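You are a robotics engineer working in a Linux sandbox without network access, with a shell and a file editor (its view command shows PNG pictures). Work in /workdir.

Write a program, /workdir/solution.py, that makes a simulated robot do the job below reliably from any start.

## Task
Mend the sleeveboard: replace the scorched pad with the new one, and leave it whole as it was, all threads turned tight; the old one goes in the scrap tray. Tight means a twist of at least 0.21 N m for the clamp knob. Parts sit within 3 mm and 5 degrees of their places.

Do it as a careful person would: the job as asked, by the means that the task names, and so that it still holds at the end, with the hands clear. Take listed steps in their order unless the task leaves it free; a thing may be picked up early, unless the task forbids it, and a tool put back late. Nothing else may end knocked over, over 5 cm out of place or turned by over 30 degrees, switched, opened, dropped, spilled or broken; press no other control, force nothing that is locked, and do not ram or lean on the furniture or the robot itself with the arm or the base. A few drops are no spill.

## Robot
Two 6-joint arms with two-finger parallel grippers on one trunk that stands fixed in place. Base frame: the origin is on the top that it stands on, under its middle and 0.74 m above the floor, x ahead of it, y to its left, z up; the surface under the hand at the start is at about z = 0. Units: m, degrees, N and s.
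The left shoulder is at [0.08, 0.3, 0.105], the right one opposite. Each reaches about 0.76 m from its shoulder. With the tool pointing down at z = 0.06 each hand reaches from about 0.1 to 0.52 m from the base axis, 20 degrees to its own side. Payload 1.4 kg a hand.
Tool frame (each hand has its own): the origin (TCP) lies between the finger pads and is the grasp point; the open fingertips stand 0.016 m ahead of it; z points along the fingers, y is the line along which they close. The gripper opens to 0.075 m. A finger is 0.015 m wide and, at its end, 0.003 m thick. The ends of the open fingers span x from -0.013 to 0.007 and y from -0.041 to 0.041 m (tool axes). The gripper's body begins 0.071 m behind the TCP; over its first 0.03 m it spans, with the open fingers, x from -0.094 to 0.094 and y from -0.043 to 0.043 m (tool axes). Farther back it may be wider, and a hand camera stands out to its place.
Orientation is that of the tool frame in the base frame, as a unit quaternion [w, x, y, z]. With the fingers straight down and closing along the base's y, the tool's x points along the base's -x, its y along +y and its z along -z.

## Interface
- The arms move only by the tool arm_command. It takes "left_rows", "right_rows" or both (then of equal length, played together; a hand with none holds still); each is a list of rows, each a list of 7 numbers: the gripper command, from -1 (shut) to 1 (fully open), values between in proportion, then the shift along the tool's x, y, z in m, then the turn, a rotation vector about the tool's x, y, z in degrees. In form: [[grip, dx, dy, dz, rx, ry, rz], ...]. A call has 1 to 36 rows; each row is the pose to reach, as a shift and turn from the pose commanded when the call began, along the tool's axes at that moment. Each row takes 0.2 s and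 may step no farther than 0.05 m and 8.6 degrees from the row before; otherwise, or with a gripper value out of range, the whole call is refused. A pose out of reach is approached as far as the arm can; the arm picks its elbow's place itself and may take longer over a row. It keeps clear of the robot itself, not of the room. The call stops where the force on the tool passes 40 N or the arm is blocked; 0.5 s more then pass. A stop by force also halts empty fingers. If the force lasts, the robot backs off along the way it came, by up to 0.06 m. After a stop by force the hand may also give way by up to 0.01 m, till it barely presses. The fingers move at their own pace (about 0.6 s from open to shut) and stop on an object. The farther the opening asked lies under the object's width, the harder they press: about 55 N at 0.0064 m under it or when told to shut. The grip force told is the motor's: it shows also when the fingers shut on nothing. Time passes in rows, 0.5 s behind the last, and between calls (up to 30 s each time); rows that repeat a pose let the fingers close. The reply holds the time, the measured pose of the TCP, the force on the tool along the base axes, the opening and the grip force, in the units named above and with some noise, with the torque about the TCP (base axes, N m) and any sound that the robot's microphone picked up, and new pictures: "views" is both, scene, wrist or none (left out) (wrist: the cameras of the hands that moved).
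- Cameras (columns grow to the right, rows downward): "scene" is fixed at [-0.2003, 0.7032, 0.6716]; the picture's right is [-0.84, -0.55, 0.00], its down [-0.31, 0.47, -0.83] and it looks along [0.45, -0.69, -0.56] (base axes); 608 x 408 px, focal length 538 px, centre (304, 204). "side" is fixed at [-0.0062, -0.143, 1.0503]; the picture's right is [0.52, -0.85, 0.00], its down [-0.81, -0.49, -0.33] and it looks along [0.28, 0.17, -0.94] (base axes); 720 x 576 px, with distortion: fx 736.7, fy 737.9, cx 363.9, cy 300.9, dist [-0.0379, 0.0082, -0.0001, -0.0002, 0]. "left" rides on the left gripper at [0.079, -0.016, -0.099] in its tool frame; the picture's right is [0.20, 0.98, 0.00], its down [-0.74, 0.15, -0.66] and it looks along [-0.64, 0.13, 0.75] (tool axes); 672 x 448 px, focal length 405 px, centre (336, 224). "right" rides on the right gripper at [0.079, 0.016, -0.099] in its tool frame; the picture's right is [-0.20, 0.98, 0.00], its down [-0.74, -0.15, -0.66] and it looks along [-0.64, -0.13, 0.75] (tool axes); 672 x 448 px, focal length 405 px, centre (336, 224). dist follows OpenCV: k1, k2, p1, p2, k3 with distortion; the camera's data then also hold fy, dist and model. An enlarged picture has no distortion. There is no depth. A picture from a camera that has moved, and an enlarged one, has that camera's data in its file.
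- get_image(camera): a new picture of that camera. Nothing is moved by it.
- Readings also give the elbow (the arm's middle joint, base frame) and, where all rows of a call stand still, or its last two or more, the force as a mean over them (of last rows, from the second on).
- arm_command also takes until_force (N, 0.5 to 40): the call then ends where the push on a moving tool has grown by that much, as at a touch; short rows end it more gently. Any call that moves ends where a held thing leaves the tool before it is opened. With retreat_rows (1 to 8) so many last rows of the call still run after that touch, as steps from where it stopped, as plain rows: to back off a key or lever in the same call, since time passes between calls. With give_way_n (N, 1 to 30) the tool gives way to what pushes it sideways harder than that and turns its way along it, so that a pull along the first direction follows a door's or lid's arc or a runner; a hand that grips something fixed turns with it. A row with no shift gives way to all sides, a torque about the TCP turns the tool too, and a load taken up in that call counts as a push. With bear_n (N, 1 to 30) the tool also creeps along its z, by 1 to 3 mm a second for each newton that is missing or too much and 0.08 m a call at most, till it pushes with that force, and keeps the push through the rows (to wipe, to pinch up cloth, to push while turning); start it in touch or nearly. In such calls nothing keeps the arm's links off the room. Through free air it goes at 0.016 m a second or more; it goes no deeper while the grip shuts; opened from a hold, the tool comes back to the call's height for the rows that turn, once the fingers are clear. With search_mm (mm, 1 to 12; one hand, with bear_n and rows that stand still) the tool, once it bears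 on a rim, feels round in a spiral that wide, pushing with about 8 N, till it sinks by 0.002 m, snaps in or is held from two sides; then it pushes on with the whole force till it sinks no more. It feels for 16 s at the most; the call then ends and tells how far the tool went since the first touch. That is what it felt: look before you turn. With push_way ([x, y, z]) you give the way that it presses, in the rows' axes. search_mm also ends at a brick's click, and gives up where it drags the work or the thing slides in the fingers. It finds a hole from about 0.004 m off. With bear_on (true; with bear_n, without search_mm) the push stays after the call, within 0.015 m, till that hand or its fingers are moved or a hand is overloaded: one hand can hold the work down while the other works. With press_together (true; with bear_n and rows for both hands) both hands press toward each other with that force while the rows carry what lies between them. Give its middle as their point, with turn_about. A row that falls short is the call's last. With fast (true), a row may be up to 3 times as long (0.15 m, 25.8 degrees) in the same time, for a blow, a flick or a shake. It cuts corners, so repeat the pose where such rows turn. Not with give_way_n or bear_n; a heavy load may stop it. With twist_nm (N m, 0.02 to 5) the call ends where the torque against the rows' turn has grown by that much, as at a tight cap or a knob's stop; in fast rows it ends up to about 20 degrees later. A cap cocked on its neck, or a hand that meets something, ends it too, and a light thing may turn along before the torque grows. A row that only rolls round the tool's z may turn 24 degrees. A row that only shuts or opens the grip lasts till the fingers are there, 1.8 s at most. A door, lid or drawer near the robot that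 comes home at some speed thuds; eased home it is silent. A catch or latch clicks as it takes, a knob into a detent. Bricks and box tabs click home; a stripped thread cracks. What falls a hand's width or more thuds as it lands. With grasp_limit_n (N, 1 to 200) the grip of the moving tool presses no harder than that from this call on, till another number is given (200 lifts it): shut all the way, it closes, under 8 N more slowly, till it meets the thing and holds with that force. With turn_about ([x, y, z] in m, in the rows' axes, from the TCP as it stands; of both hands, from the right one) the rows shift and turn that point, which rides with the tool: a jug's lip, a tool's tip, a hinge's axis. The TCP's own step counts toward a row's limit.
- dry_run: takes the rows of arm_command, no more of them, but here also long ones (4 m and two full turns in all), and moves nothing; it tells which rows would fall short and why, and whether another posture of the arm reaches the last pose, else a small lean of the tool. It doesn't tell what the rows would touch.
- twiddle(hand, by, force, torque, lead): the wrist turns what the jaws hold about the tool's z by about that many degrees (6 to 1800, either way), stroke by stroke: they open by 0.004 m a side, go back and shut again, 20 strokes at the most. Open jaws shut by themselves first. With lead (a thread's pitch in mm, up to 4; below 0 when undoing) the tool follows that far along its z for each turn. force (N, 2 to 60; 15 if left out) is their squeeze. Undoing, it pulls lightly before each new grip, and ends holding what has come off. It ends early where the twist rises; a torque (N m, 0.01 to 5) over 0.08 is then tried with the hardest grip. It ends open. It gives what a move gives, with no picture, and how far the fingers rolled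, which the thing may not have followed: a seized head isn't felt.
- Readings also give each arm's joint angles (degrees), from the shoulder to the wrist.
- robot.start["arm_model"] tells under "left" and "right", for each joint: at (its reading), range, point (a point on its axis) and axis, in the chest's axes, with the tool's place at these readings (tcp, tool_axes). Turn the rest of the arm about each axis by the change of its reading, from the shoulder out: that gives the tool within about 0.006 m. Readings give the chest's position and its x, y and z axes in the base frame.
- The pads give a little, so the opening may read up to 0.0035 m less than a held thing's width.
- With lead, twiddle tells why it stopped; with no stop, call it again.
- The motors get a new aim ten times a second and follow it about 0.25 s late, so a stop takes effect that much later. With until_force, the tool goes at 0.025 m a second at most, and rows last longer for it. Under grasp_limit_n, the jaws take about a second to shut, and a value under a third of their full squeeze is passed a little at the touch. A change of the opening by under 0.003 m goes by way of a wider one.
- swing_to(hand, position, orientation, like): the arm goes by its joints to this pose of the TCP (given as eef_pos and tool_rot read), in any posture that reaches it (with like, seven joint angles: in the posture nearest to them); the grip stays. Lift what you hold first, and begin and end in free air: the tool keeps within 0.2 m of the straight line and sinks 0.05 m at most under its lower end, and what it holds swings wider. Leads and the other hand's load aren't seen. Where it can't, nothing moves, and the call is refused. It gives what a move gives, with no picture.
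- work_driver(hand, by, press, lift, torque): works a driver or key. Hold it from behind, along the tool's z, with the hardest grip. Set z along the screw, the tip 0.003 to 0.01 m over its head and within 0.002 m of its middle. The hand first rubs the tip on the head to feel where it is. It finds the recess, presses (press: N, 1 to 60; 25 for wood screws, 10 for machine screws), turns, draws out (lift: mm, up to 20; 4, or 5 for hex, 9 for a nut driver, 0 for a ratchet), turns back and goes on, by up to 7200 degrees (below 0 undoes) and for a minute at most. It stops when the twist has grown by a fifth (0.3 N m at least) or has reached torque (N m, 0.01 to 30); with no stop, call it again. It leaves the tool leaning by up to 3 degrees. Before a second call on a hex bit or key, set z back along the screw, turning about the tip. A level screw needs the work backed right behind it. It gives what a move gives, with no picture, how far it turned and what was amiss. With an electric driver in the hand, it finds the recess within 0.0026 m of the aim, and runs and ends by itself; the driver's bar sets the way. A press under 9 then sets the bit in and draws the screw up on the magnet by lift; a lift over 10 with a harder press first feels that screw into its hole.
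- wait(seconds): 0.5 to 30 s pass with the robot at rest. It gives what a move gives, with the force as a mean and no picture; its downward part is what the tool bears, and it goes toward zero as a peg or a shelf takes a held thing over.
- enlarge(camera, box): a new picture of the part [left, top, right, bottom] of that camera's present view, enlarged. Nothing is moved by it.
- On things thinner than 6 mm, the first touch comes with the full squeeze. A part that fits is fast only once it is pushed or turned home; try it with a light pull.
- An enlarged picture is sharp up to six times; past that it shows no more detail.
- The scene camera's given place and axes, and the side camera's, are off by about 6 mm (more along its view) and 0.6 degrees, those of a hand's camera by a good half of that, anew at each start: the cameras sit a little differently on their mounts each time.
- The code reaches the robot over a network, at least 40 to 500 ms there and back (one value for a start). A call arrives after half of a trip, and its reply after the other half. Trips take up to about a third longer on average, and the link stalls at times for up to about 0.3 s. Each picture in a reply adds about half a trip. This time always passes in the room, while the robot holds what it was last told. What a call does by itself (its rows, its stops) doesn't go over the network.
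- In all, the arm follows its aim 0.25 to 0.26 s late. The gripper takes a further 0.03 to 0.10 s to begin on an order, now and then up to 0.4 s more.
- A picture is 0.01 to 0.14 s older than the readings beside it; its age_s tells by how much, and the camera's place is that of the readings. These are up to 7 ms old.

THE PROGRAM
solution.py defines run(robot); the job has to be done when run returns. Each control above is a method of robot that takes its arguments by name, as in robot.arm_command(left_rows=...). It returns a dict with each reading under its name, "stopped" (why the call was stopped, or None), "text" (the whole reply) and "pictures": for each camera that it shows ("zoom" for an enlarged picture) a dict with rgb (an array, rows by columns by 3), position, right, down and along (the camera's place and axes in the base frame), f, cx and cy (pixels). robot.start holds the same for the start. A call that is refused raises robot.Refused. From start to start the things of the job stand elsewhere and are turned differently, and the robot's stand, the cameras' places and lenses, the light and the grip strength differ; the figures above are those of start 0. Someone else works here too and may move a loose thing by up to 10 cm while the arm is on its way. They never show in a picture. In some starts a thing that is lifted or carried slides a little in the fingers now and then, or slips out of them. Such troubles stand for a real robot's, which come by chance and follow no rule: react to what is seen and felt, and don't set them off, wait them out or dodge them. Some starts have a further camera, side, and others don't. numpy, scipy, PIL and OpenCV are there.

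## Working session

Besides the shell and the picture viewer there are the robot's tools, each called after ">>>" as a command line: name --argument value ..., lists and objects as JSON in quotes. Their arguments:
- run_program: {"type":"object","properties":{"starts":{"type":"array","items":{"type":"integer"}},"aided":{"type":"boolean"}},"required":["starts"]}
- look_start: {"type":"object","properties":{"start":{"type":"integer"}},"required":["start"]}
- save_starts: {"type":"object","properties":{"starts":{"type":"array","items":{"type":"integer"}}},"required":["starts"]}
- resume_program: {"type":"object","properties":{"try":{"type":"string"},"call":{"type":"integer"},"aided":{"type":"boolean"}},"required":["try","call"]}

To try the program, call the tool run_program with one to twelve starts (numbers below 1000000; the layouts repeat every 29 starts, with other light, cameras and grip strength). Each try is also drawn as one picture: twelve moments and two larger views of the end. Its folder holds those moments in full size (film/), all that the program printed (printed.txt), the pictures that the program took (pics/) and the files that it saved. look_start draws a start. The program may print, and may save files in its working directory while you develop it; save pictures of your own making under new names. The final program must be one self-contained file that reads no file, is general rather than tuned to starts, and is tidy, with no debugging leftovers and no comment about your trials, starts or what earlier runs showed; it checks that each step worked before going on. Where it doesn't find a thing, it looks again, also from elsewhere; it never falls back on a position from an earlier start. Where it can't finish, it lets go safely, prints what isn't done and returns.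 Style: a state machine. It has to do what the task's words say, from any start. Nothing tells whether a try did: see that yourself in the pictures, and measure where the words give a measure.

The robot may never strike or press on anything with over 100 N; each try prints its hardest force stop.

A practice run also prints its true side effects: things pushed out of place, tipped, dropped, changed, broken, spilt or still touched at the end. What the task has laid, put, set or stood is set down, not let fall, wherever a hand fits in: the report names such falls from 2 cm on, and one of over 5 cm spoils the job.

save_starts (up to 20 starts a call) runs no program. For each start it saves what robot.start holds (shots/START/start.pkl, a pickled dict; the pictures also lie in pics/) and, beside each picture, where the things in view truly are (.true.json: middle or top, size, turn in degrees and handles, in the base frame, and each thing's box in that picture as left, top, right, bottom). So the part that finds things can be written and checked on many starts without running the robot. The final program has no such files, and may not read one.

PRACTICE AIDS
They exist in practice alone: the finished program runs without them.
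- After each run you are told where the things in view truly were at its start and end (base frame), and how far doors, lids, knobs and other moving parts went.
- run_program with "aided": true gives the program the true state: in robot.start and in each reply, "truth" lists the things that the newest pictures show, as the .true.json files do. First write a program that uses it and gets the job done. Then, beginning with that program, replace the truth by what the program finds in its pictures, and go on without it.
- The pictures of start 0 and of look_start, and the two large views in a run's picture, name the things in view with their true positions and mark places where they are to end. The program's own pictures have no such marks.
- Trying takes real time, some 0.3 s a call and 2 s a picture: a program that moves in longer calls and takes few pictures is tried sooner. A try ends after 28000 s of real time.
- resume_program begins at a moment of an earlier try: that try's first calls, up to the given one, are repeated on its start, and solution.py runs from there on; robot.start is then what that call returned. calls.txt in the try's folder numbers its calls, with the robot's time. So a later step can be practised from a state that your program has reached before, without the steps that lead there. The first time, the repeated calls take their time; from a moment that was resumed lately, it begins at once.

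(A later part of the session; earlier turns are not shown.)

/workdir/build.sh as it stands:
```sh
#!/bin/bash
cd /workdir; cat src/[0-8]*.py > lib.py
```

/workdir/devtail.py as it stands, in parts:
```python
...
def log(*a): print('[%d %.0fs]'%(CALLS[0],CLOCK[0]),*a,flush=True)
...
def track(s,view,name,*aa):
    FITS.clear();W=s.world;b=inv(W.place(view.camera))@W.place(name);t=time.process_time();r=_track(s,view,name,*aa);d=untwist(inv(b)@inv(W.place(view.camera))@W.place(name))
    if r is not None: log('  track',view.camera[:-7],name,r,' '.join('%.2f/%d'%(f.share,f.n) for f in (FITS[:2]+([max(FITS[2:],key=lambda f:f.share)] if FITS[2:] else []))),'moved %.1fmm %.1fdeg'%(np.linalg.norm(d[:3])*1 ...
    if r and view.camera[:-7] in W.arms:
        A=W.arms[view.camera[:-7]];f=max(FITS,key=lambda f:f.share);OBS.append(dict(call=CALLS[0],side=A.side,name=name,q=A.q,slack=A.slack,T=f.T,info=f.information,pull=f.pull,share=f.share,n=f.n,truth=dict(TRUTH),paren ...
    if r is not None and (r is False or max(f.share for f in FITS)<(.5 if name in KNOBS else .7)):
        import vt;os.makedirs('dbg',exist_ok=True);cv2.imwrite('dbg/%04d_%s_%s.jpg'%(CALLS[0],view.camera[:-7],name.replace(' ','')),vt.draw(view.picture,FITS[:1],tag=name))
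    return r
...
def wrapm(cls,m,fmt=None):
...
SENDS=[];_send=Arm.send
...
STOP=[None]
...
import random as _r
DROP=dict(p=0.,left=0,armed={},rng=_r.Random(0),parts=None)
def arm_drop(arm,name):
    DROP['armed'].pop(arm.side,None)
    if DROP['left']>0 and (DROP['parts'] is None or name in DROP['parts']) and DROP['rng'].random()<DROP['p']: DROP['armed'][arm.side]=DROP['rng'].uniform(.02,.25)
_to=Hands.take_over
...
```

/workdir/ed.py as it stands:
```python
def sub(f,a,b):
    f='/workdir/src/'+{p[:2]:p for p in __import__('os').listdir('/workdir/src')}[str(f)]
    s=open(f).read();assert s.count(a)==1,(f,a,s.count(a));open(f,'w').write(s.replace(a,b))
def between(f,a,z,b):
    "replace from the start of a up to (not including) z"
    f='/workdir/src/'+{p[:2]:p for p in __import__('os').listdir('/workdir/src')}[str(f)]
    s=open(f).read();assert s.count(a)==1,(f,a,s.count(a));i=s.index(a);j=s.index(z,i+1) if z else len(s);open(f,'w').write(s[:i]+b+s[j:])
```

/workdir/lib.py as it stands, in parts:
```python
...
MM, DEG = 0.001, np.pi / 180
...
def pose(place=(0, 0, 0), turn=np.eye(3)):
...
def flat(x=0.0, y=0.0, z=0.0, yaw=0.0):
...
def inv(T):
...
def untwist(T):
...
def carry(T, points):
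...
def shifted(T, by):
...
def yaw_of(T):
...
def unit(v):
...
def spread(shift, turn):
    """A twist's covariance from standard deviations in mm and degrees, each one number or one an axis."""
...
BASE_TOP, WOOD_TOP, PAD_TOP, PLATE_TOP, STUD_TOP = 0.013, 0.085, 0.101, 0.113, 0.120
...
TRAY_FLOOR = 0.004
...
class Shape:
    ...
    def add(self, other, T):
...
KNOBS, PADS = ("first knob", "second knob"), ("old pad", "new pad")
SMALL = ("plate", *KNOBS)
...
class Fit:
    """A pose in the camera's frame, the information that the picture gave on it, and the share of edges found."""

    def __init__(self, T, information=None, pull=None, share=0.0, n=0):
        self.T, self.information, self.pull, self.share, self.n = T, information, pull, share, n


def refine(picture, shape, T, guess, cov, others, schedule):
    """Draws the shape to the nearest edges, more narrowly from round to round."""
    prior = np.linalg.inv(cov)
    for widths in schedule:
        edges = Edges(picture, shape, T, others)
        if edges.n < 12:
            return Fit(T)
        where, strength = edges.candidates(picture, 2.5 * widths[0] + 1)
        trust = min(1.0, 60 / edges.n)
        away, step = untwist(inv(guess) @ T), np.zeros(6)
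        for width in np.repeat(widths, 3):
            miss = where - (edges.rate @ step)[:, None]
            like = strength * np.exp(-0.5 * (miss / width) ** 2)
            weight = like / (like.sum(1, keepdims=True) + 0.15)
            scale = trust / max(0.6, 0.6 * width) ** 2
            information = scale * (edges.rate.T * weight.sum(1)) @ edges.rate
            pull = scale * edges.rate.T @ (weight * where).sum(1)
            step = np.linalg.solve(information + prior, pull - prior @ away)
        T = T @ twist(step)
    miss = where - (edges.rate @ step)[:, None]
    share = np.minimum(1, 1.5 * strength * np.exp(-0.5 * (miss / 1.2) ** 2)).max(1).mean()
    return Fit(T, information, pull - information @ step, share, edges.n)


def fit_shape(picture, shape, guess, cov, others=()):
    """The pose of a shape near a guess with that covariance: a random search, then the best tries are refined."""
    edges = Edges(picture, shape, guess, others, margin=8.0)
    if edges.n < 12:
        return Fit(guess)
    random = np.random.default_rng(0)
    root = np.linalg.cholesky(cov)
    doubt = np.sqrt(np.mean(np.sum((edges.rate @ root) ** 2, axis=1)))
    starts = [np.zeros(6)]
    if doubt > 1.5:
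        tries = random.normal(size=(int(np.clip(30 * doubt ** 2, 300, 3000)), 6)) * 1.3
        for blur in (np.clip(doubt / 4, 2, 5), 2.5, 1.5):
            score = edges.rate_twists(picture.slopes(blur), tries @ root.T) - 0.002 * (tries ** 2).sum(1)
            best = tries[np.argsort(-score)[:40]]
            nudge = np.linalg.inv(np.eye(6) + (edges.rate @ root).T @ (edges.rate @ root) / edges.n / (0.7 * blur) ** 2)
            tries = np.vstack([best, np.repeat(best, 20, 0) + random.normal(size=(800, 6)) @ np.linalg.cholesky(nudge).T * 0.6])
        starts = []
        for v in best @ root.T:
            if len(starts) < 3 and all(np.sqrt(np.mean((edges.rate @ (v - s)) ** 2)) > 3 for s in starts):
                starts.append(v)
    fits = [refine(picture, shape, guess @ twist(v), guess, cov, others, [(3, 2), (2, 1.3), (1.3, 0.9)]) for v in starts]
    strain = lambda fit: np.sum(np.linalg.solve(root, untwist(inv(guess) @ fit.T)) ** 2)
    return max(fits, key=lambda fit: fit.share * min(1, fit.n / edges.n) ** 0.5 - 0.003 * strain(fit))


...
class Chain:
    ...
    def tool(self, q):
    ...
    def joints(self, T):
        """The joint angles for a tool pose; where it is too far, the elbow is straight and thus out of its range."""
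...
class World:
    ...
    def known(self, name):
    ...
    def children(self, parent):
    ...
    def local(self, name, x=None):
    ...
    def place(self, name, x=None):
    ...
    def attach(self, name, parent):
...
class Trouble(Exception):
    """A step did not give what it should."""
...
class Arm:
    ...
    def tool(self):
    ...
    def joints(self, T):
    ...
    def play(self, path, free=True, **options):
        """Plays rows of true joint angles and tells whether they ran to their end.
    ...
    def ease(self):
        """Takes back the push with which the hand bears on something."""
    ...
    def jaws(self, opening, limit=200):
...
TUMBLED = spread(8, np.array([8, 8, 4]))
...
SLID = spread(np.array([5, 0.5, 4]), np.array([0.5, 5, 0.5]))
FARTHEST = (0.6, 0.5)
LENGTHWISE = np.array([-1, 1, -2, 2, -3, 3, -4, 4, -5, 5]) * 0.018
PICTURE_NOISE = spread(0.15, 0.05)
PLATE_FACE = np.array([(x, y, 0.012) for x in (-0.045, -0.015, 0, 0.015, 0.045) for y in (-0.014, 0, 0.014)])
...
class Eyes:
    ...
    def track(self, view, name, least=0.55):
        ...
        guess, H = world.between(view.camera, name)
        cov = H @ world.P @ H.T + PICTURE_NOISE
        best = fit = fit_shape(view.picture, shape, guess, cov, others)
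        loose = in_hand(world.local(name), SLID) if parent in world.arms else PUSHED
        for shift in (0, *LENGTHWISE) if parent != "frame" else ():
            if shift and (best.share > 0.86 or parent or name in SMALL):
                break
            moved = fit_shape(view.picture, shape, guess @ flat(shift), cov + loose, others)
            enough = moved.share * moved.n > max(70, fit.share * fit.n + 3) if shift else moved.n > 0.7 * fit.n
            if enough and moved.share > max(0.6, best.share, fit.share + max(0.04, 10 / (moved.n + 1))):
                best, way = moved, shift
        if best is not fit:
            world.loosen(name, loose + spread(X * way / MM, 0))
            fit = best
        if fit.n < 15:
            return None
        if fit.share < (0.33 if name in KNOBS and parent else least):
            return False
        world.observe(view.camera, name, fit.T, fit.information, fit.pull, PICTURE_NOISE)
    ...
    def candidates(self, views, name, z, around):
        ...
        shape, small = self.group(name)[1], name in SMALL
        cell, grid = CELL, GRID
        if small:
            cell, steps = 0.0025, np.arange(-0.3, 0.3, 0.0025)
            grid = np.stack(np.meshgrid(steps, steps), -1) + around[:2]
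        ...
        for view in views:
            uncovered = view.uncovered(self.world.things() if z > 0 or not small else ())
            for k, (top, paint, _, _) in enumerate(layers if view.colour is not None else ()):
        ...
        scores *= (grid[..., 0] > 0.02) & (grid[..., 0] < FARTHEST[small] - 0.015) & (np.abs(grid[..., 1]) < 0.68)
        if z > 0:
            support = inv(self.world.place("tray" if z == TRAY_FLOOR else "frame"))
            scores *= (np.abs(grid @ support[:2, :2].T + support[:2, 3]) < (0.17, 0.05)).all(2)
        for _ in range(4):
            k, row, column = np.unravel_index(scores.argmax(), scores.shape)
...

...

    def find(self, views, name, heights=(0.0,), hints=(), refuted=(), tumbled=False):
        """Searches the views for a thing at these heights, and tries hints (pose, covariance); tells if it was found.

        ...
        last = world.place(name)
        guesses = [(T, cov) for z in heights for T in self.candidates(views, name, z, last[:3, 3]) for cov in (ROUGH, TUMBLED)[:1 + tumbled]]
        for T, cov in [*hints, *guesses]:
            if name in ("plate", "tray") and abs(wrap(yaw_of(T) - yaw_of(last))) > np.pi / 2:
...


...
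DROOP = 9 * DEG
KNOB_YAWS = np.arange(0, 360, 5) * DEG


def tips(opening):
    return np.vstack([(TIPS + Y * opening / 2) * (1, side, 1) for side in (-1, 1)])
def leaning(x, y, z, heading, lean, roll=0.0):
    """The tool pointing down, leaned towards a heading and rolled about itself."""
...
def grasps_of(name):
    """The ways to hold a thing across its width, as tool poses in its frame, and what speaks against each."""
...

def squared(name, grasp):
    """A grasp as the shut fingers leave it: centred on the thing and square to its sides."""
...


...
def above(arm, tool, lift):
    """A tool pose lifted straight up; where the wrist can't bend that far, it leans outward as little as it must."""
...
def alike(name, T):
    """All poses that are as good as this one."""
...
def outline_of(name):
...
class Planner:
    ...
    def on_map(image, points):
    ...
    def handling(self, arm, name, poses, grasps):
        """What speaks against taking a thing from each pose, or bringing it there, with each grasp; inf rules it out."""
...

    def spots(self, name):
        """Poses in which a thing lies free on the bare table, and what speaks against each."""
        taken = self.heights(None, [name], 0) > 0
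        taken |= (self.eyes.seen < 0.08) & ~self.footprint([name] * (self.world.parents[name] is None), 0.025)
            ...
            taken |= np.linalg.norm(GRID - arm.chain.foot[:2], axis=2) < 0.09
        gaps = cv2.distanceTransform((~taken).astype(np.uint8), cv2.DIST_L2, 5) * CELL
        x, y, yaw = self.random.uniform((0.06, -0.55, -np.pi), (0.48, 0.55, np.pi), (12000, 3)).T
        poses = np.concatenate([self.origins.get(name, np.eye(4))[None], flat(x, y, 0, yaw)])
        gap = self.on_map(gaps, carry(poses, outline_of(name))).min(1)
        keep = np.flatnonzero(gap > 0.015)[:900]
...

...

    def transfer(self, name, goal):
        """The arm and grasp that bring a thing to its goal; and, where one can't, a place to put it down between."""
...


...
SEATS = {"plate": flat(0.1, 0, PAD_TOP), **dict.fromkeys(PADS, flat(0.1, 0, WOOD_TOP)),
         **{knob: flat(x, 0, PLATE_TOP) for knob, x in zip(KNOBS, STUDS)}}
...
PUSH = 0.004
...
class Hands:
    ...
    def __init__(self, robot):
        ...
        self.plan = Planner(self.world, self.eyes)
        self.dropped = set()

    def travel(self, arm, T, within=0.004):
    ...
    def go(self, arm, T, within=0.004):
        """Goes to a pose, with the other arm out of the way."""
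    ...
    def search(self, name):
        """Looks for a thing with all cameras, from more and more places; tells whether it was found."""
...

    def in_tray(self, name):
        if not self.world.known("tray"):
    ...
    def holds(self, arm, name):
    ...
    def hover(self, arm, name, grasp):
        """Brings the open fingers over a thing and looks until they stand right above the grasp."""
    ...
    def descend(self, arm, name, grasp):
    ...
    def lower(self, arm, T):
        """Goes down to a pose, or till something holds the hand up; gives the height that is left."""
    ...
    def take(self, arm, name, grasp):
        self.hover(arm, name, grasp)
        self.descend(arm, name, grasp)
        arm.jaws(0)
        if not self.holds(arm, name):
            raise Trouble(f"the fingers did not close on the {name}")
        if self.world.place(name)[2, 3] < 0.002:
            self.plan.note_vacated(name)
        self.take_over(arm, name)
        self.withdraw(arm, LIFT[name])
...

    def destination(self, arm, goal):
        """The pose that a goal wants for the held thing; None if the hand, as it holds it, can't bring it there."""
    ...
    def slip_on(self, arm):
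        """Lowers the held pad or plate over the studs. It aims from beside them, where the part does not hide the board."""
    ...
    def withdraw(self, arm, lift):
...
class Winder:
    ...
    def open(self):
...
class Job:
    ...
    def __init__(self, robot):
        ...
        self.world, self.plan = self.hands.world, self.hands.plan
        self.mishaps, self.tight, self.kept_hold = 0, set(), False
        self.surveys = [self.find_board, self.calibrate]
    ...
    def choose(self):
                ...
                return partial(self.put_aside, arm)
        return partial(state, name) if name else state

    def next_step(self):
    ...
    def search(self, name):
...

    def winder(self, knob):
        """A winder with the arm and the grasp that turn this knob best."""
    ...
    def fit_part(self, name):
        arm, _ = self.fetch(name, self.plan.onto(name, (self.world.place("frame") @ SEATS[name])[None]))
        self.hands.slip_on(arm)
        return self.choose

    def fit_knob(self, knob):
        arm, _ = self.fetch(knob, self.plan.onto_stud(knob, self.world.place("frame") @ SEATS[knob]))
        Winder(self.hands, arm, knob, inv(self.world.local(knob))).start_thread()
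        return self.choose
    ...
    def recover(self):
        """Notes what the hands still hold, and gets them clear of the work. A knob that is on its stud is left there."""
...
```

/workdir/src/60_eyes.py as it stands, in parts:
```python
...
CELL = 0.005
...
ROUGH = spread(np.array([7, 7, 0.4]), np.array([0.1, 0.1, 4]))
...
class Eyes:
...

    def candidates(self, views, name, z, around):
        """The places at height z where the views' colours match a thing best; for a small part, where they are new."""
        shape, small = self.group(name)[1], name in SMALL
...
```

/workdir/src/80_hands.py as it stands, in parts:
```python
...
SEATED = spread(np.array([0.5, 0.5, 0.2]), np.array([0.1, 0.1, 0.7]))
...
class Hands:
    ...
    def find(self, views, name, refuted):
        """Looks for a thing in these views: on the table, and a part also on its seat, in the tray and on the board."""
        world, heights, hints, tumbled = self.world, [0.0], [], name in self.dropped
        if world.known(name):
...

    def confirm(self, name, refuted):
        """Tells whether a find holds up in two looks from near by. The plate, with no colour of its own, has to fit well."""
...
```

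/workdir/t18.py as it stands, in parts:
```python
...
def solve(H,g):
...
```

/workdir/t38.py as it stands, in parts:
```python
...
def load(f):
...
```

```bash
cd /workdir; cat > e10.py <<'E'
from ed import *
sub(20,'''    """A pose in the camera's frame, the information that the picture gave on it, and the share of edges found."""

    def __init__(self, T, information=None, pull=None, share=0.0, n=0):
        self.T, self.information, self.pull, self.share, self.n = T, information, pull, share, n
''','''    """A pose in the camera's frame, the information that the picture gave on it, and the share of n edges found.

    The strain is the squared distance from the guess, in standard deviations.
    """

    def __init__(self, T, information=None, pull=None, share=0.0, n=0, strain=0.0):
        self.T, self.information, self.pull, self.share, self.n, self.strain = T, information, pull, share, n, strain
''')
sub(20,'''    return Fit(T, information, pull - information @ step, share, edges.n)
''','''    return Fit(T, information, pull - information @ step, share, edges.n, (away + step) @ prior @ (away + step))
''')
sub(20,'''    strain = lambda fit: np.sum(np.linalg.solve(root, untwist(inv(guess) @ fit.T)) ** 2)
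''','')
sub(20,'0.003 * strain(fit))','0.003 * fit.strain)')
sub(60,'''if shift else moved.n > 0.7 * fit.n
            if enough and moved.share > max(0.6, best.share, fit.share + max(0.04, 10 / (moved.n + 1))):
''','''if shift else moved.n > max(0.7 * fit.n, 55 * (name == "frame"))
            better = max(best.share, fit.share + max(0.04, 10 / (moved.n + 1))) if shift or fit.strain < STRAINED else fit.share - 0.02
            if enough and moved.share > max(0.6, better):
''')
sub(60,'''PICTURE_NOISE =''','''STRAINED = 25
PICTURE_NOISE =''')
sub(80,'''    def in_tray(self, name):''','''    def askew(self, name):
        """Whether the middle of a part on the board lies near the edge of its play."""
        middle = outline_of(name).mean(0)
        return np.linalg.norm(carry(self.world.local(name), middle) - carry(SEATS[name], middle)) > 0.002

    def in_tray(self, name):''')
sub(88,'''        self.hands.slip_on(arm)
''','''        self.hands.slip_on(arm)
        if self.hands.askew(name) and name not in self.reseated:
            self.reseated.add(name)
            self.world.attach(name, None)
            raise Trouble(f"the {name} sits askew")
''')
sub(88,'''self.mishaps, self.tight, self.kept_hold = 0, set(), False''','''self.mishaps, self.tight, self.reseated, self.kept_hold = 0, set(), set(), False''')
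E
python e10.py; ./build.sh; sed -i "s|' '.join('%.2f/%d'%(f.share,f.n) for f in|' '.join('%.2f/%d~%.0f'%(f.share,f.n,f.strain) for f in|" devtail.py; cat >> devtail.py <<'E'
wrapm(Hands,'askew',lambda s,a,r:'%s %s'%(r,((carry(s.world.local(a[0]),outline_of(a[0]).mean(0))-carry(SEATS[a[0]],outline_of(a[0]).mean(0)))*1e3).round(1)))
E
tail -12 devtail.py; python -c "
from lib import *
print(outline_of('new pad').mean(0), outline_of('plate').mean(0))"; cat sol_drop.py
```

```text
    run=np.cumsum(np.linalg.norm(np.diff(s.tool_at(np.vstack([s.angles,path]))[:,:3,3],axis=0),axis=1))
    if run[-1]<d: DROP['armed'][s.side]=d-run[-1];return _play(s,path,free,**o)
    del DROP['armed'][s.side];DROP['left']-=1;name=s.held
    _play(s,path[:np.searchsorted(run,d)+1],free,**o);at=s.world.place(name)[:3,3]
    s.jaws(WIDTH[name]+.008);s.pause();s.jaws(0);s.pause();got={}
    for cam in ('scene','side',s.side):
        try: s.robot.get_image(camera=cam);got.update(TRUTH)
        except Exception: pass
    log('DROPPED',name,'from',(at*1e3).round(),'->',[(np.round(np.array(t['centre'])*1e3).tolist(),t.get('tilt')) for t in got.get(TN[name][0],[])])
    s.stopped='stopped: the held thing left the tool';return False
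Arm.play=play
wrapm(Hands,'askew',lambda s,a,r:'%s %s'%(r,((carry(s.world.local(a[0]),outline_of(a[0]).mean(0))-carry(SEATS[a[0]],outline_of(a[0]).mean(0)))*1e3).round(1)))
[-0.08559935  0.00051398  0.        ] [0.00157133 0.00036692 0.        ]
import sys; sys.path.insert(0,'/workdir')
import devtail,lib,random,os
def run(robot):
    lib.MISHAPS=45
    devtail.DROP.update(p=.45,left=4,rng=random.Random(os.getcwd()))
    try: devtail.go(robot)
    except Exception:
        import traceback;devtail.log(traceback.format_exc()[-700:])
    print('\n'*3000)
```

```bash
cd /workdir; cat > e11.py <<'E'
from ed import *
sub(70,'''def squared(name, grasp):''','''def presses_of(name):
    """The ways to set the shut fingertips on top of a thing, as tool poses in its frame, and what speaks against each."""
    top = np.vstack(SHAPES[name].corners)[:, 2].max()
    sides, turns = np.array([-0.25, 0, 0.25]) * WIDTH[name], np.arange(0, 360, 30) * DEG
    y, heading, lean, roll = (a.ravel() for a in np.meshgrid(sides, turns, np.array([8, 20, 32]) * DEG, turns))
    presses = leaning(outline_of(name)[:, 0].mean(), y, top, heading, lean, roll) @ flat(z=-0.016)
    return presses, (lean / (20 * DEG)) ** 2 + (y / 0.012) ** 2


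def squared(name, grasp):''')
sub(70,'''    def spots(self, name):
        """Poses in which a thing lies free on the bare table, and what speaks against each."""
        taken =''','''    def gaps(self, name, poses):
        """How far each point of a thing's outline, in each of these poses, is from all that is not bare table."""
        taken =''')
sub(70,'''        gaps = cv2.distanceTransform((~taken).astype(np.uint8), cv2.DIST_L2, 5) * CELL
''','''        return self.on_map(cv2.distanceTransform((~taken).astype(np.uint8), cv2.DIST_L2, 5) * CELL, carry(poses, outline_of(name)))

    def spots(self, name):
        """Poses in which a thing lies free on the bare table, and what speaks against each."""
''')
sub(70,'''gap = self.on_map(gaps, carry(poses, outline_of(name))).min(1)''','''gap = self.gaps(name, poses).min(1)''')
sub(70,'''    def transfer(self, name, goal):''','''    def taking(self, name, poses):
        """What speaks against the best way to take a thing from each pose."""
        grasps, against = grasps_of(name)
        grasps = (flat(yaw=KNOB_YAWS[::3])[:, None] @ grasps[:1])[:, 0] if name in KNOBS else grasps
        return np.min([self.handling(arm, name, poses, grasps) + against[:1 if name in KNOBS else None] for arm in self.world.arms.values()], (0, 2))

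    def drag(self, name, balks):
        """For a thing on the table that is hemmed in, or has balked at being taken: the arm, the press and the level
        shift that draw it clear. Else None."""
        T = self.world.place(name)
        if T[2, 3] > 0.04 or self.taking(name, T[None])[0] + 5 * balks < HEMMED_IN:
            return None
        ends = flat(*(T[:2, 3] + DRAGS[:, :2]).T, 0, yaw_of(T))
        crowded = sum((self.gaps(name, shifted(ends, -share * DRAGS)) < 0.005).mean(1) for share in (0, 0.25, 0.5))
        after = self.taking(name, ends) + 20 * crowded + 20 * np.linalg.norm(DRAGS, axis=1)
        order, (presses, against), arms = np.argsort(after)[:8], presses_of(name), list(self.world.arms.values())
        costs = np.array([self.handling(arm, name, shifted(T, np.vstack([0 * X, DRAGS[order]])), presses) for arm in arms])
        costs = costs[:, :1] + costs[:, 1:] + against + after[order, None]
        a, d, k = np.unravel_index(costs.argmin(), costs.shape)
        return (arms[a], presses[k], DRAGS[order[d]]) if np.isfinite(costs.min()) else None

    def transfer(self, name, goal):''')
sub(70,'''KNOB_YAWS = np.arange(0, 360, 5) * DEG
''','''KNOB_YAWS = np.arange(0, 360, 5) * DEG
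DRAGS = np.vstack([rot(np.outer(np.arange(0, 360, 20) * DEG, Z)) @ X * length for length in (0.03, 0.05, 0.08, 0.12)])
HEMMED_IN = 10
''')
sub(80,'''        self.dropped = set()
''','''        self.dropped, self.balks = set(), dict.fromkeys(SEATS, 0)
''')
sub(80,'''        self.hover(arm, name, grasp)
        self.descend(arm, name, grasp)
        arm.jaws(0)
        if not self.holds(arm, name):
            raise Trouble(f"the fingers did not close on the {name}")
''','''        self.hover(arm, name, grasp)
        self.balks[name] += 1
        self.descend(arm, name, grasp)
        arm.jaws(0)
        if not self.holds(arm, name):
            raise Trouble(f"the fingers did not close on the {name}")
        self.balks[name] = 0
''')
sub(80,'''    def destination(self, arm, goal):''','''    def drag(self, arm, name, press, shift):
        """Bears on a thing with the shut fingertips and draws it along the table. It has to be sought anew then."""
        T = self.world.place(name)
        end = flat(*(T[:3, 3] + shift)[:2], 0, yaw_of(T))
        arm.jaws(0)
        self.go(arm, above(arm, T @ press, LIFT[name]), 0.002)
        self.lower(arm, shifted(T @ press, -0.015 * Z))
        fall = min(0.0, (end @ press)[2, 3] - arm.tool[2, 3])
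        way = np.linspace(0, 1, int(np.linalg.norm(shift) / 0.004))[:, None] * (shift + fall * Z)
        arm.play(arm.joints(shifted(arm.tool, way - 2 * PUSH * Z)), free=False)
        self.world.put(name, LOST, end, ROUGH)
        self.balks[name] = 0
        self.withdraw(arm, LIFT[name])
        arm.jaws(OPEN)

    def destination(self, arm, goal):''')
sub(88,'''        return partial(state, name) if name else state
''','''        drag = name and self.world.parents[name] is None and self.plan.drag(name, self.hands.balks[name])
        if drag:
            return partial(self.draw_clear, name, *drag)
        return partial(state, name) if name else state
''')
sub(88,'''    def winder(self, knob):''','''    def draw_clear(self, name, arm, press, shift):
        self.hands.drag(arm, name, press, shift)
        raise Trouble(f"the {name} had to be drawn clear")

    def winder(self, knob):''')
sub(60,'''    def candidates(self, views, name, z, around):
        """The places at height z where''','''    def candidates(self, views, name, support, z, around):
        """The places at height z, on a support or on the table, where''')
E
python e11.py; grep -n -A2 "def candidates(self, views" src/60_eyes.py
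```

```text
238:    def candidates(self, views, name, support, z, around):
239-        """The places at height z, on a support or on the table, where the views' colours match a thing best; for a small part, where they are new."""
240-        shape, small = self.group(name)[1], name in SMALL
```

```bash
cd /workdir; cat > e12.py <<'E'
from ed import *
sub(70,'''        grasps = (flat(yaw=KNOB_YAWS[::3])[:, None] @ grasps[:1])[:, 0] if name in KNOBS else grasps
        return np.min([self.handling(arm, name, poses, grasps) + against[:1 if name in KNOBS else None] for arm in self.world.arms.values()], (0, 2))
''','''        grasps = (alike(name, np.eye(4))[:, None] @ grasps).reshape(-1, 4, 4)
        costs = [self.handling(arm, name, poses, grasps) + np.resize(against, len(grasps)) for arm in self.world.arms.values()]
        return np.min(costs, (0, 2))
''')
sub(70,'''        """For a thing on the table that is hemmed in, or has balked at being taken: the arm, the press and the level
        shift that draw it clear. Else None."""''','''        """The arm, press and shift that draw a thing clear if it is hemmed in or has balked at being taken; else None."""''')
sub(60,'''"""The places at height z, on a support or on the table, where the views' colours match a thing best; for a small part, where they are new."""''',
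'''"""The places at height z over a support where the views' colours match a thing best; for a small part, where they are new."""''')
sub(60,'''        if z > 0:
            support = inv(self.world.place("tray" if z == TRAY_FLOOR else "frame"))
            scores *= (np.abs(grid @ support[:2, :2].T + support[:2, 3]) < (0.17, 0.05)).all(2)
''','''        if support:
            back = inv(self.world.place(support))
            scores *= (np.abs(grid @ back[:2, :2].T + back[:2, 3]) < (0.17, 0.05)).all(2)
''')
sub(60,'if z > 0 or not small else','if support or not small else')
sub(60,'''def find(self, views, name, heights=(0.0,), hints=(), refuted=(), tumbled=False):
        """Searches the views for a thing at these heights, and tries hints (pose, covariance); tells if it was found.''',
'''def find(self, views, name, levels=(TABLE,), hints=(), refuted=(), tumbled=False):
        """Searches the views for a thing at levels (support, height), and tries hints (pose, covariance); tells if it was found.''')
sub(60,'''        guesses = [(T, cov) for z in heights for T in self.candidates(views, name, z, last[:3, 3]) for cov in (ROUGH, TUMBLED)[:1 + tumbled]]
''','''        guesses = [(T, cov) for level in levels for T in self.candidates(views, name, *level, last[:3, 3])
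                   for cov in (ROUGH, TUMBLED)[:1 + tumbled]]
''')
sub(60,'''FARTHEST = (0.6, 0.5)
''','''FARTHEST = (0.6, 0.5)
TABLE = (None, 0.0)
''')
between(80,'''        world, heights, hints, tumbled = self.world, [0.0], [], name in self.dropped''','''    def confirm(''',
'''        world, levels, hints, tumbled = self.world, [TABLE], [], name in self.dropped
        if world.known(name):
            hints += [(world.place(name), cov) for cov in (ROUGH, TUMBLED)[:1 + tumbled]]
        if name in SEATS and world.place(name)[2, 3] > 0.002:
            hints.append((world.place("frame") @ SEATS[name], SEATED + spread(Z * 4 * (name in KNOBS), 0)))
            levels.append(("tray", TRAY_FLOOR))
        if name in SMALL:
            tops = {"frame": WOOD_TOP, "plate": PLATE_TOP, **dict.fromkeys(PADS, PAD_TOP)}
            levels += [("frame", z) for z in (BASE_TOP, *{tops[part] for part in ("frame", *world.children("frame")) if part in tops})]
            levels += [("tray", TRAY_FLOOR + PAD_TOP - WOOD_TOP)] * len(world.children("tray"))
        levels = [level for level in levels if level[1] < world.place(name)[2, 3] + 0.01]
        return self.eyes.find(views, name, levels, hints, refuted, tumbled)

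''')
E
cat ed.py; python e12.py; ./build.sh; grep -n -B3 -A6 "def confirm" src/80_hands.py; cat > t50.py <<'E'
from t38 import *
import time
for s,c,name in [(212,490,'plate'),(214,734,'plate'),(218,622,'first knob'),(215,580,'plate'),(219,423,'old pad'),(220,388,'old pad'),(223,491,'old pad')]:
    J,state=load(f'runs/027_start{s}/st/{c}.pkl');W,P=J.world,J.plan
    t=time.time();d=P.drag(name,0);T=W.place(name);F=W.place('frame')
    print(s,name,'taking %.1f'%P.taking(name,T[None])[0],'%.1fs'%(time.time()-t),end=' ')
    if d:
        a,G,sh=d;print(a.side,'press at',G[:3,3]*1e3,'axis in frame',F[:3,:3].T@(T@G)[:3,2],'shift in frame',F[:3,:3].T@sh*1e3,'from',(inv(F)@T)[:3,3]*1e3,'after %.1f'%P.taking(name,flat(*(T[:3,3]+sh)[:2],0,yaw_of(T))[None])[0])
    else: print(None)
E
OMP_NUM_THREADS=1 python t50.py
```

```text
def sub(f,a,b):
    f='/workdir/src/'+{p[:2]:p for p in __import__('os').listdir('/workdir/src')}[str(f)]
    s=open(f).read();assert s.count(a)==1,(f,a,s.count(a));open(f,'w').write(s.replace(a,b))
def between(f,a,z,b):
    "replace from the start of a up to (not including) z"
    f='/workdir/src/'+{p[:2]:p for p in __import__('os').listdir('/workdir/src')}[str(f)]
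    s=open(f).read();assert s.count(a)==1,(f,a,s.count(a));i=s.index(a);j=s.index(z,i+1) if z else len(s);open(f,'w').write(s[:i]+b+s[j:])
102-        levels = [level for level in levels if level[1] < world.place(name)[2, 3] + 0.01]
103-        return self.eyes.find(views, name, levels, hints, refuted, tumbled)
104-
105:    def confirm(self, name, refuted):
106-        """Tells whether a find holds up in two looks from near by. The plate, with no colour of its own, has to fit well."""
107-        arm = self.visit(name)
108-        if arm is None or not self.find([self.eyes.view(arm.side), *self.eyes.overviews()], name, refuted):
109-            return False
110-        arm = self.visit(name)
111-        return arm is not None and self.eyes.track(self.eyes.view(arm.side), name, 0.72 if name == "plate" else 0.55)
212 plate taking 14.8 0.6s left press at [ 0.46  1.93 27.84] axis in frame [ 0.07 -0.12 -0.99] shift in frame [-49.89   3.24  -0.06] from [  39.84 -165.59   -1.72] after 0.3
214 plate taking 11.4 0.7s left press at [ 1.57  2.23 27.84] axis in frame [-0.13 -0.03 -0.99] shift in frame [-15.71 -25.56  -0.11] from [ -56.24 -121.09   -0.76] after 0.1
218 first knob taking 11.2 2.1s left press at [ 0.08 -1.93 33.64] axis in frame [-0.11  0.09 -0.99] shift in frame [ 28.12 -10.45   0.  ] from [105.1  -90.07   0.72] after 0.0
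215 plate taking inf 0.6s right press at [-0.36 -1.11 27.84] axis in frame [ 0.12  0.33 -0.94] shift in frame [  4.81 -29.61  -0.04] from [-13.66 -63.57   4.21] after 0.1
219 old pad taking inf 1.0s right press at [-84.49   1.93  31.84] axis in frame [-0.06 -0.12 -0.99] shift in frame [-66.39  44.63   0.15] from [87.13 65.88  0.87] after 0.0
220 old pad taking inf 1.0s right press at [-83.37  -0.    31.84] axis in frame [-0.13  0.06 -0.99] shift in frame [-104.37   59.22    0.47] from [87.39 54.17 15.97] after 0.2
223 old pad taking inf 1.0s right press at [-83.67   1.11  31.84] axis in frame [-0.12 -0.29 -0.95] shift in frame [105.31  57.53   0.46] from [94.52 45.23 18.08] after 0.2
```

```bash
cd /workdir; sed -i 's/^HEMMED_IN = 10/HEMMED_IN = 16/; s/+ 5 \* balks < HEMMED_IN/+ 8 * balks < HEMMED_IN/' src/70_plan.py; ./build.sh; cat >> devtail.py <<'E'
wrapm(Hands,'drag',lambda s,a,r:'shift %s lean %.0f'%((a[3]*1e3).round(),np.arccos(-a[2][2,2])/DEG))
E
cat > t51.py <<'E'
from t38 import *
for d in sorted(glob.glob('runs/028_*')):
    out=[]
    for c,n in re.findall(r"\[(\d+) \d+s\] STATE fit_\w+ \[.([a-z ]+)",open(d+'/printed.txt').read()):
        J,state=load(f'{d}/st/{c}.pkl');W,P=J.world,J.plan
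        if W.parents[n] is None: out.append('%s %.1f'%(n[:3],P.taking(n,W.place(n)[None])[0]))
    print(d[-3:],out)
E
OMP_NUM_THREADS=1 python t51.py; cat > solution.py <<'E'
import sys; sys.path.insert(0,'/workdir')
import devtail,lib
from lib import *
def run(robot):
    try:
        J=devtail.go(robot,stop=lambda n:n.startswith('scrap_part'))
        devtail.STOP[0]=None
        for n in ('plate','new pad','first knob','plate'):
            try:
                d=J.plan.drag(n,9);a=J.world.place(n)[:3,3]
                J.hands.drag(d[0],n,*d[1:])
                devtail.log('FORCES',[s['F'].round(0).tolist() for s in devtail.SENDS[-5:]])
                ok=J.hands.search(n);devtail.log('DRAGGED',n,ok,'wanted',(d[2]*1e3).round(),'got',((J.world.place(n)[:3,3]-a)*1e3).round())
            except Trouble as e: devtail.log('T',e);J.recover()
    except Exception:
        import traceback;devtail.log(traceback.format_exc()[-700:])
    print('\n'*3000)
E
```

```text
300 ['new 0.1', 'pla 0.1', 'fir 0.0', 'sec 0.0']
301 ['new 0.3', 'pla 3.4', 'fir 0.0', 'sec 0.0']
302 ['new 0.0', 'pla 0.1', 'fir 0.0', 'sec 0.0']
303 ['new 0.4', 'new 0.2', 'pla 0.1', 'fir 0.0', 'sec 0.0']
304 ['new 0.0', 'pla 0.1', 'fir 0.0', 'sec 0.0']
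305 ['new 0.0', 'pla 0.2', 'fir 0.0', 'sec 0.0']
306 ['new 0.2', 'pla 3.0', 'pla 3.6', 'fir 0.6', 'sec 0.6']
307 ['new 0.0', 'pla 0.1', 'pla 3.2', 'fir 0.0', 'sec 0.0']
308 ['new 0.0', 'pla 0.1', 'fir 0.1', 'sec 0.0']
309 ['new 0.2', 'pla 0.1', 'fir 0.1', 'fir 0.0', 'sec 0.0']
310 ['new 0.1', 'pla 3.4', 'fir 0.0', 'sec 0.0']
311 ['new 0.0', 'pla 0.1', 'fir 0.0', 'sec 0.0']
```

>>> run_program --starts '[310,304]' --aided true

```text
start 310: the program ran to its end; ended at 924 s after 437 calls; force stops 0; side effects: none; picture: runs/029_start310/film.png
truly, at the start (base frame, m): sleeveboard frame middle [0.259, 0.063, 0.06], turned -109.0 degrees; new pad middle [0.415, 0.261, 0.008], turned -86.0 degrees; clamp plate middle [0.227, -0.032, 0.107], turned -109.0 degrees; clamp knob middle [0.236, -0.004, 0.122], turned -109.0 degrees; clamp knob middle [0.217, -0.06, 0.122], turned -109.0 degrees; scorched pad middle [0.258, 0.06, 0.093], turned -109.0 degrees; scrap tray top [0.426, -0.12, 0.004], turned -90.0 degrees; scrap tray middle [0.426, -0.12, 0.013], turned -90.0 degrees; insulating board middle [0.414, -0.484, 0.014], turned -90.0 degrees; mica sheet middle [0.336, -0.493, 0.014], turned -90.0 degrees; plate rest middle [0.373, -0.511, 0.006], turned -90.0 degrees; heating element middle [0.492, -0.493, 0.045], turned -90.0 degrees; pressure plate middle [0.258, -0.484, 0.021], turned -90.0 degrees; sleeveboard leaflet middle [0.608, 0.064, 0.133], turned -91.0 degrees; brass thumb nut middle [0.4, -0.66, 0.017], turned -90.0 degrees; ceramic sleeve middle [0.456, -0.66, 0.03], turned -90.0 degrees
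truly, at the end (base frame, m): sleeveboard frame middle [0.259, 0.062, 0.06], turned -109.0 degrees; new pad middle [0.41, 0.266, 0.008], turned -86.0 degrees; clamp plate middle [0.282, -0.189, 0.006], turned 157.0 degrees; clamp knob middle [0.139, 0.048, 0.009], turned -138.0 degrees; clamp knob middle [0.147, -0.139, 0.009], turned -23.0 degrees; scorched pad middle [0.258, 0.06, 0.093], turned -109.0 degrees; scrap tray top [0.426, -0.12, 0.004], turned -90.0 degrees; scrap tray middle [0.426, -0.12, 0.013], turned -90.0 degrees; pressure plate middle [0.258, -0.484, 0.021], turned -90.0 degrees; mica sheet middle [0.336, -0.493, 0.014], turned -90.0 degrees; insulating board middle [0.414, -0.484, 0.014], turned -90.0 degrees; plate rest middle [0.373, -0.511, 0.006], turned -90.0 degrees; sleeveboard leaflet middle [0.608, 0.064, 0.133], turned -91.0 degrees; heating element middle [0.492, -0.493, 0.045], turned -90.0 degrees

start 304: the program ran to its end; ended at 985 s after 447 calls; force stops 0; side effects: none; picture: runs/029_start304/film.png
truly, at the start (base frame, m): sleeveboard frame middle [0.286, -0.073, 0.06], turned -89.0 degrees; new pad middle [0.298, 0.278, 0.008], turned 25.0 degrees; clamp plate middle [0.288, -0.173, 0.107], turned -89.0 degrees; clamp knob middle [0.288, -0.143, 0.122], turned -89.0 degrees; clamp knob middle [0.289, -0.203, 0.122], turned -89.0 degrees; scorched pad middle [0.286, -0.075, 0.093], turned -89.0 degrees; scrap tray top [0.431, -0.029, 0.004], turned -85.0 degrees; pressure plate middle [0.258, -0.484, 0.021], turned -90.0 degrees; mica sheet middle [0.336, -0.493, 0.014], turned -90.0 degrees; insulating board middle [0.414, -0.484, 0.014], turned -90.0 degrees; plate rest middle [0.373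, -0.511, 0.006], turned -90.0 degrees; heating element middle [0.492, -0.493, 0.045], turned -90.0 degrees; scrap tray middle [0.431, -0.029, 0.013], turned -85.0 degrees; sleeveboard leaflet middle [0.641, 0.073, 0.133], turned -92.0 degrees; ceramic sleeve middle [0.456, -0.66, 0.03], turned -90.0 degrees; ceramic sleeve middle [0.456, -0.705, 0.03], turned -90.0 degrees
truly, at the end (base frame, m): sleeveboard frame middle [0.286, -0.073, 0.06], turned -89.0 degrees; new pad middle [0.311, 0.299, 0.008], turned 25.0 degrees; clamp plate middle [0.306, -0.321, 0.006], turned -26.0 degrees; clamp knob middle [0.18, -0.075, 0.009], turned -31.0 degrees; clamp knob middle [0.395, -0.287, 0.009], turned -69.0 degrees; scorched pad middle [0.286, -0.075, 0.093], turned -89.0 degrees; scrap tray top [0.431, -0.029, 0.004], turned -85.0 degrees; pressure plate middle [0.258, -0.484, 0.021], turned -90.0 degrees; mica sheet middle [0.336, -0.493, 0.014], turned -90.0 degrees; insulating board middle [0.414, -0.484, 0.014], turned -90.0 degrees; plate rest middle [0.373, -0.511, 0.006], turned -90.0 degrees; heating element middle [0.492, -0.493, 0.045], turned -90.0 degrees; brass thumb nut middle [0.4, -0.66, 0.017], turned -90.0 degrees; ceramic sleeve middle [0.456, -0.66, 0.03], turned -90.0 degrees; scrap tray middle [0.431, -0.029, 0.013], turned -85.0 degrees; ceramic sleeve middle [0.456, -0.705, 0.03], turned -90.0 degrees
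```

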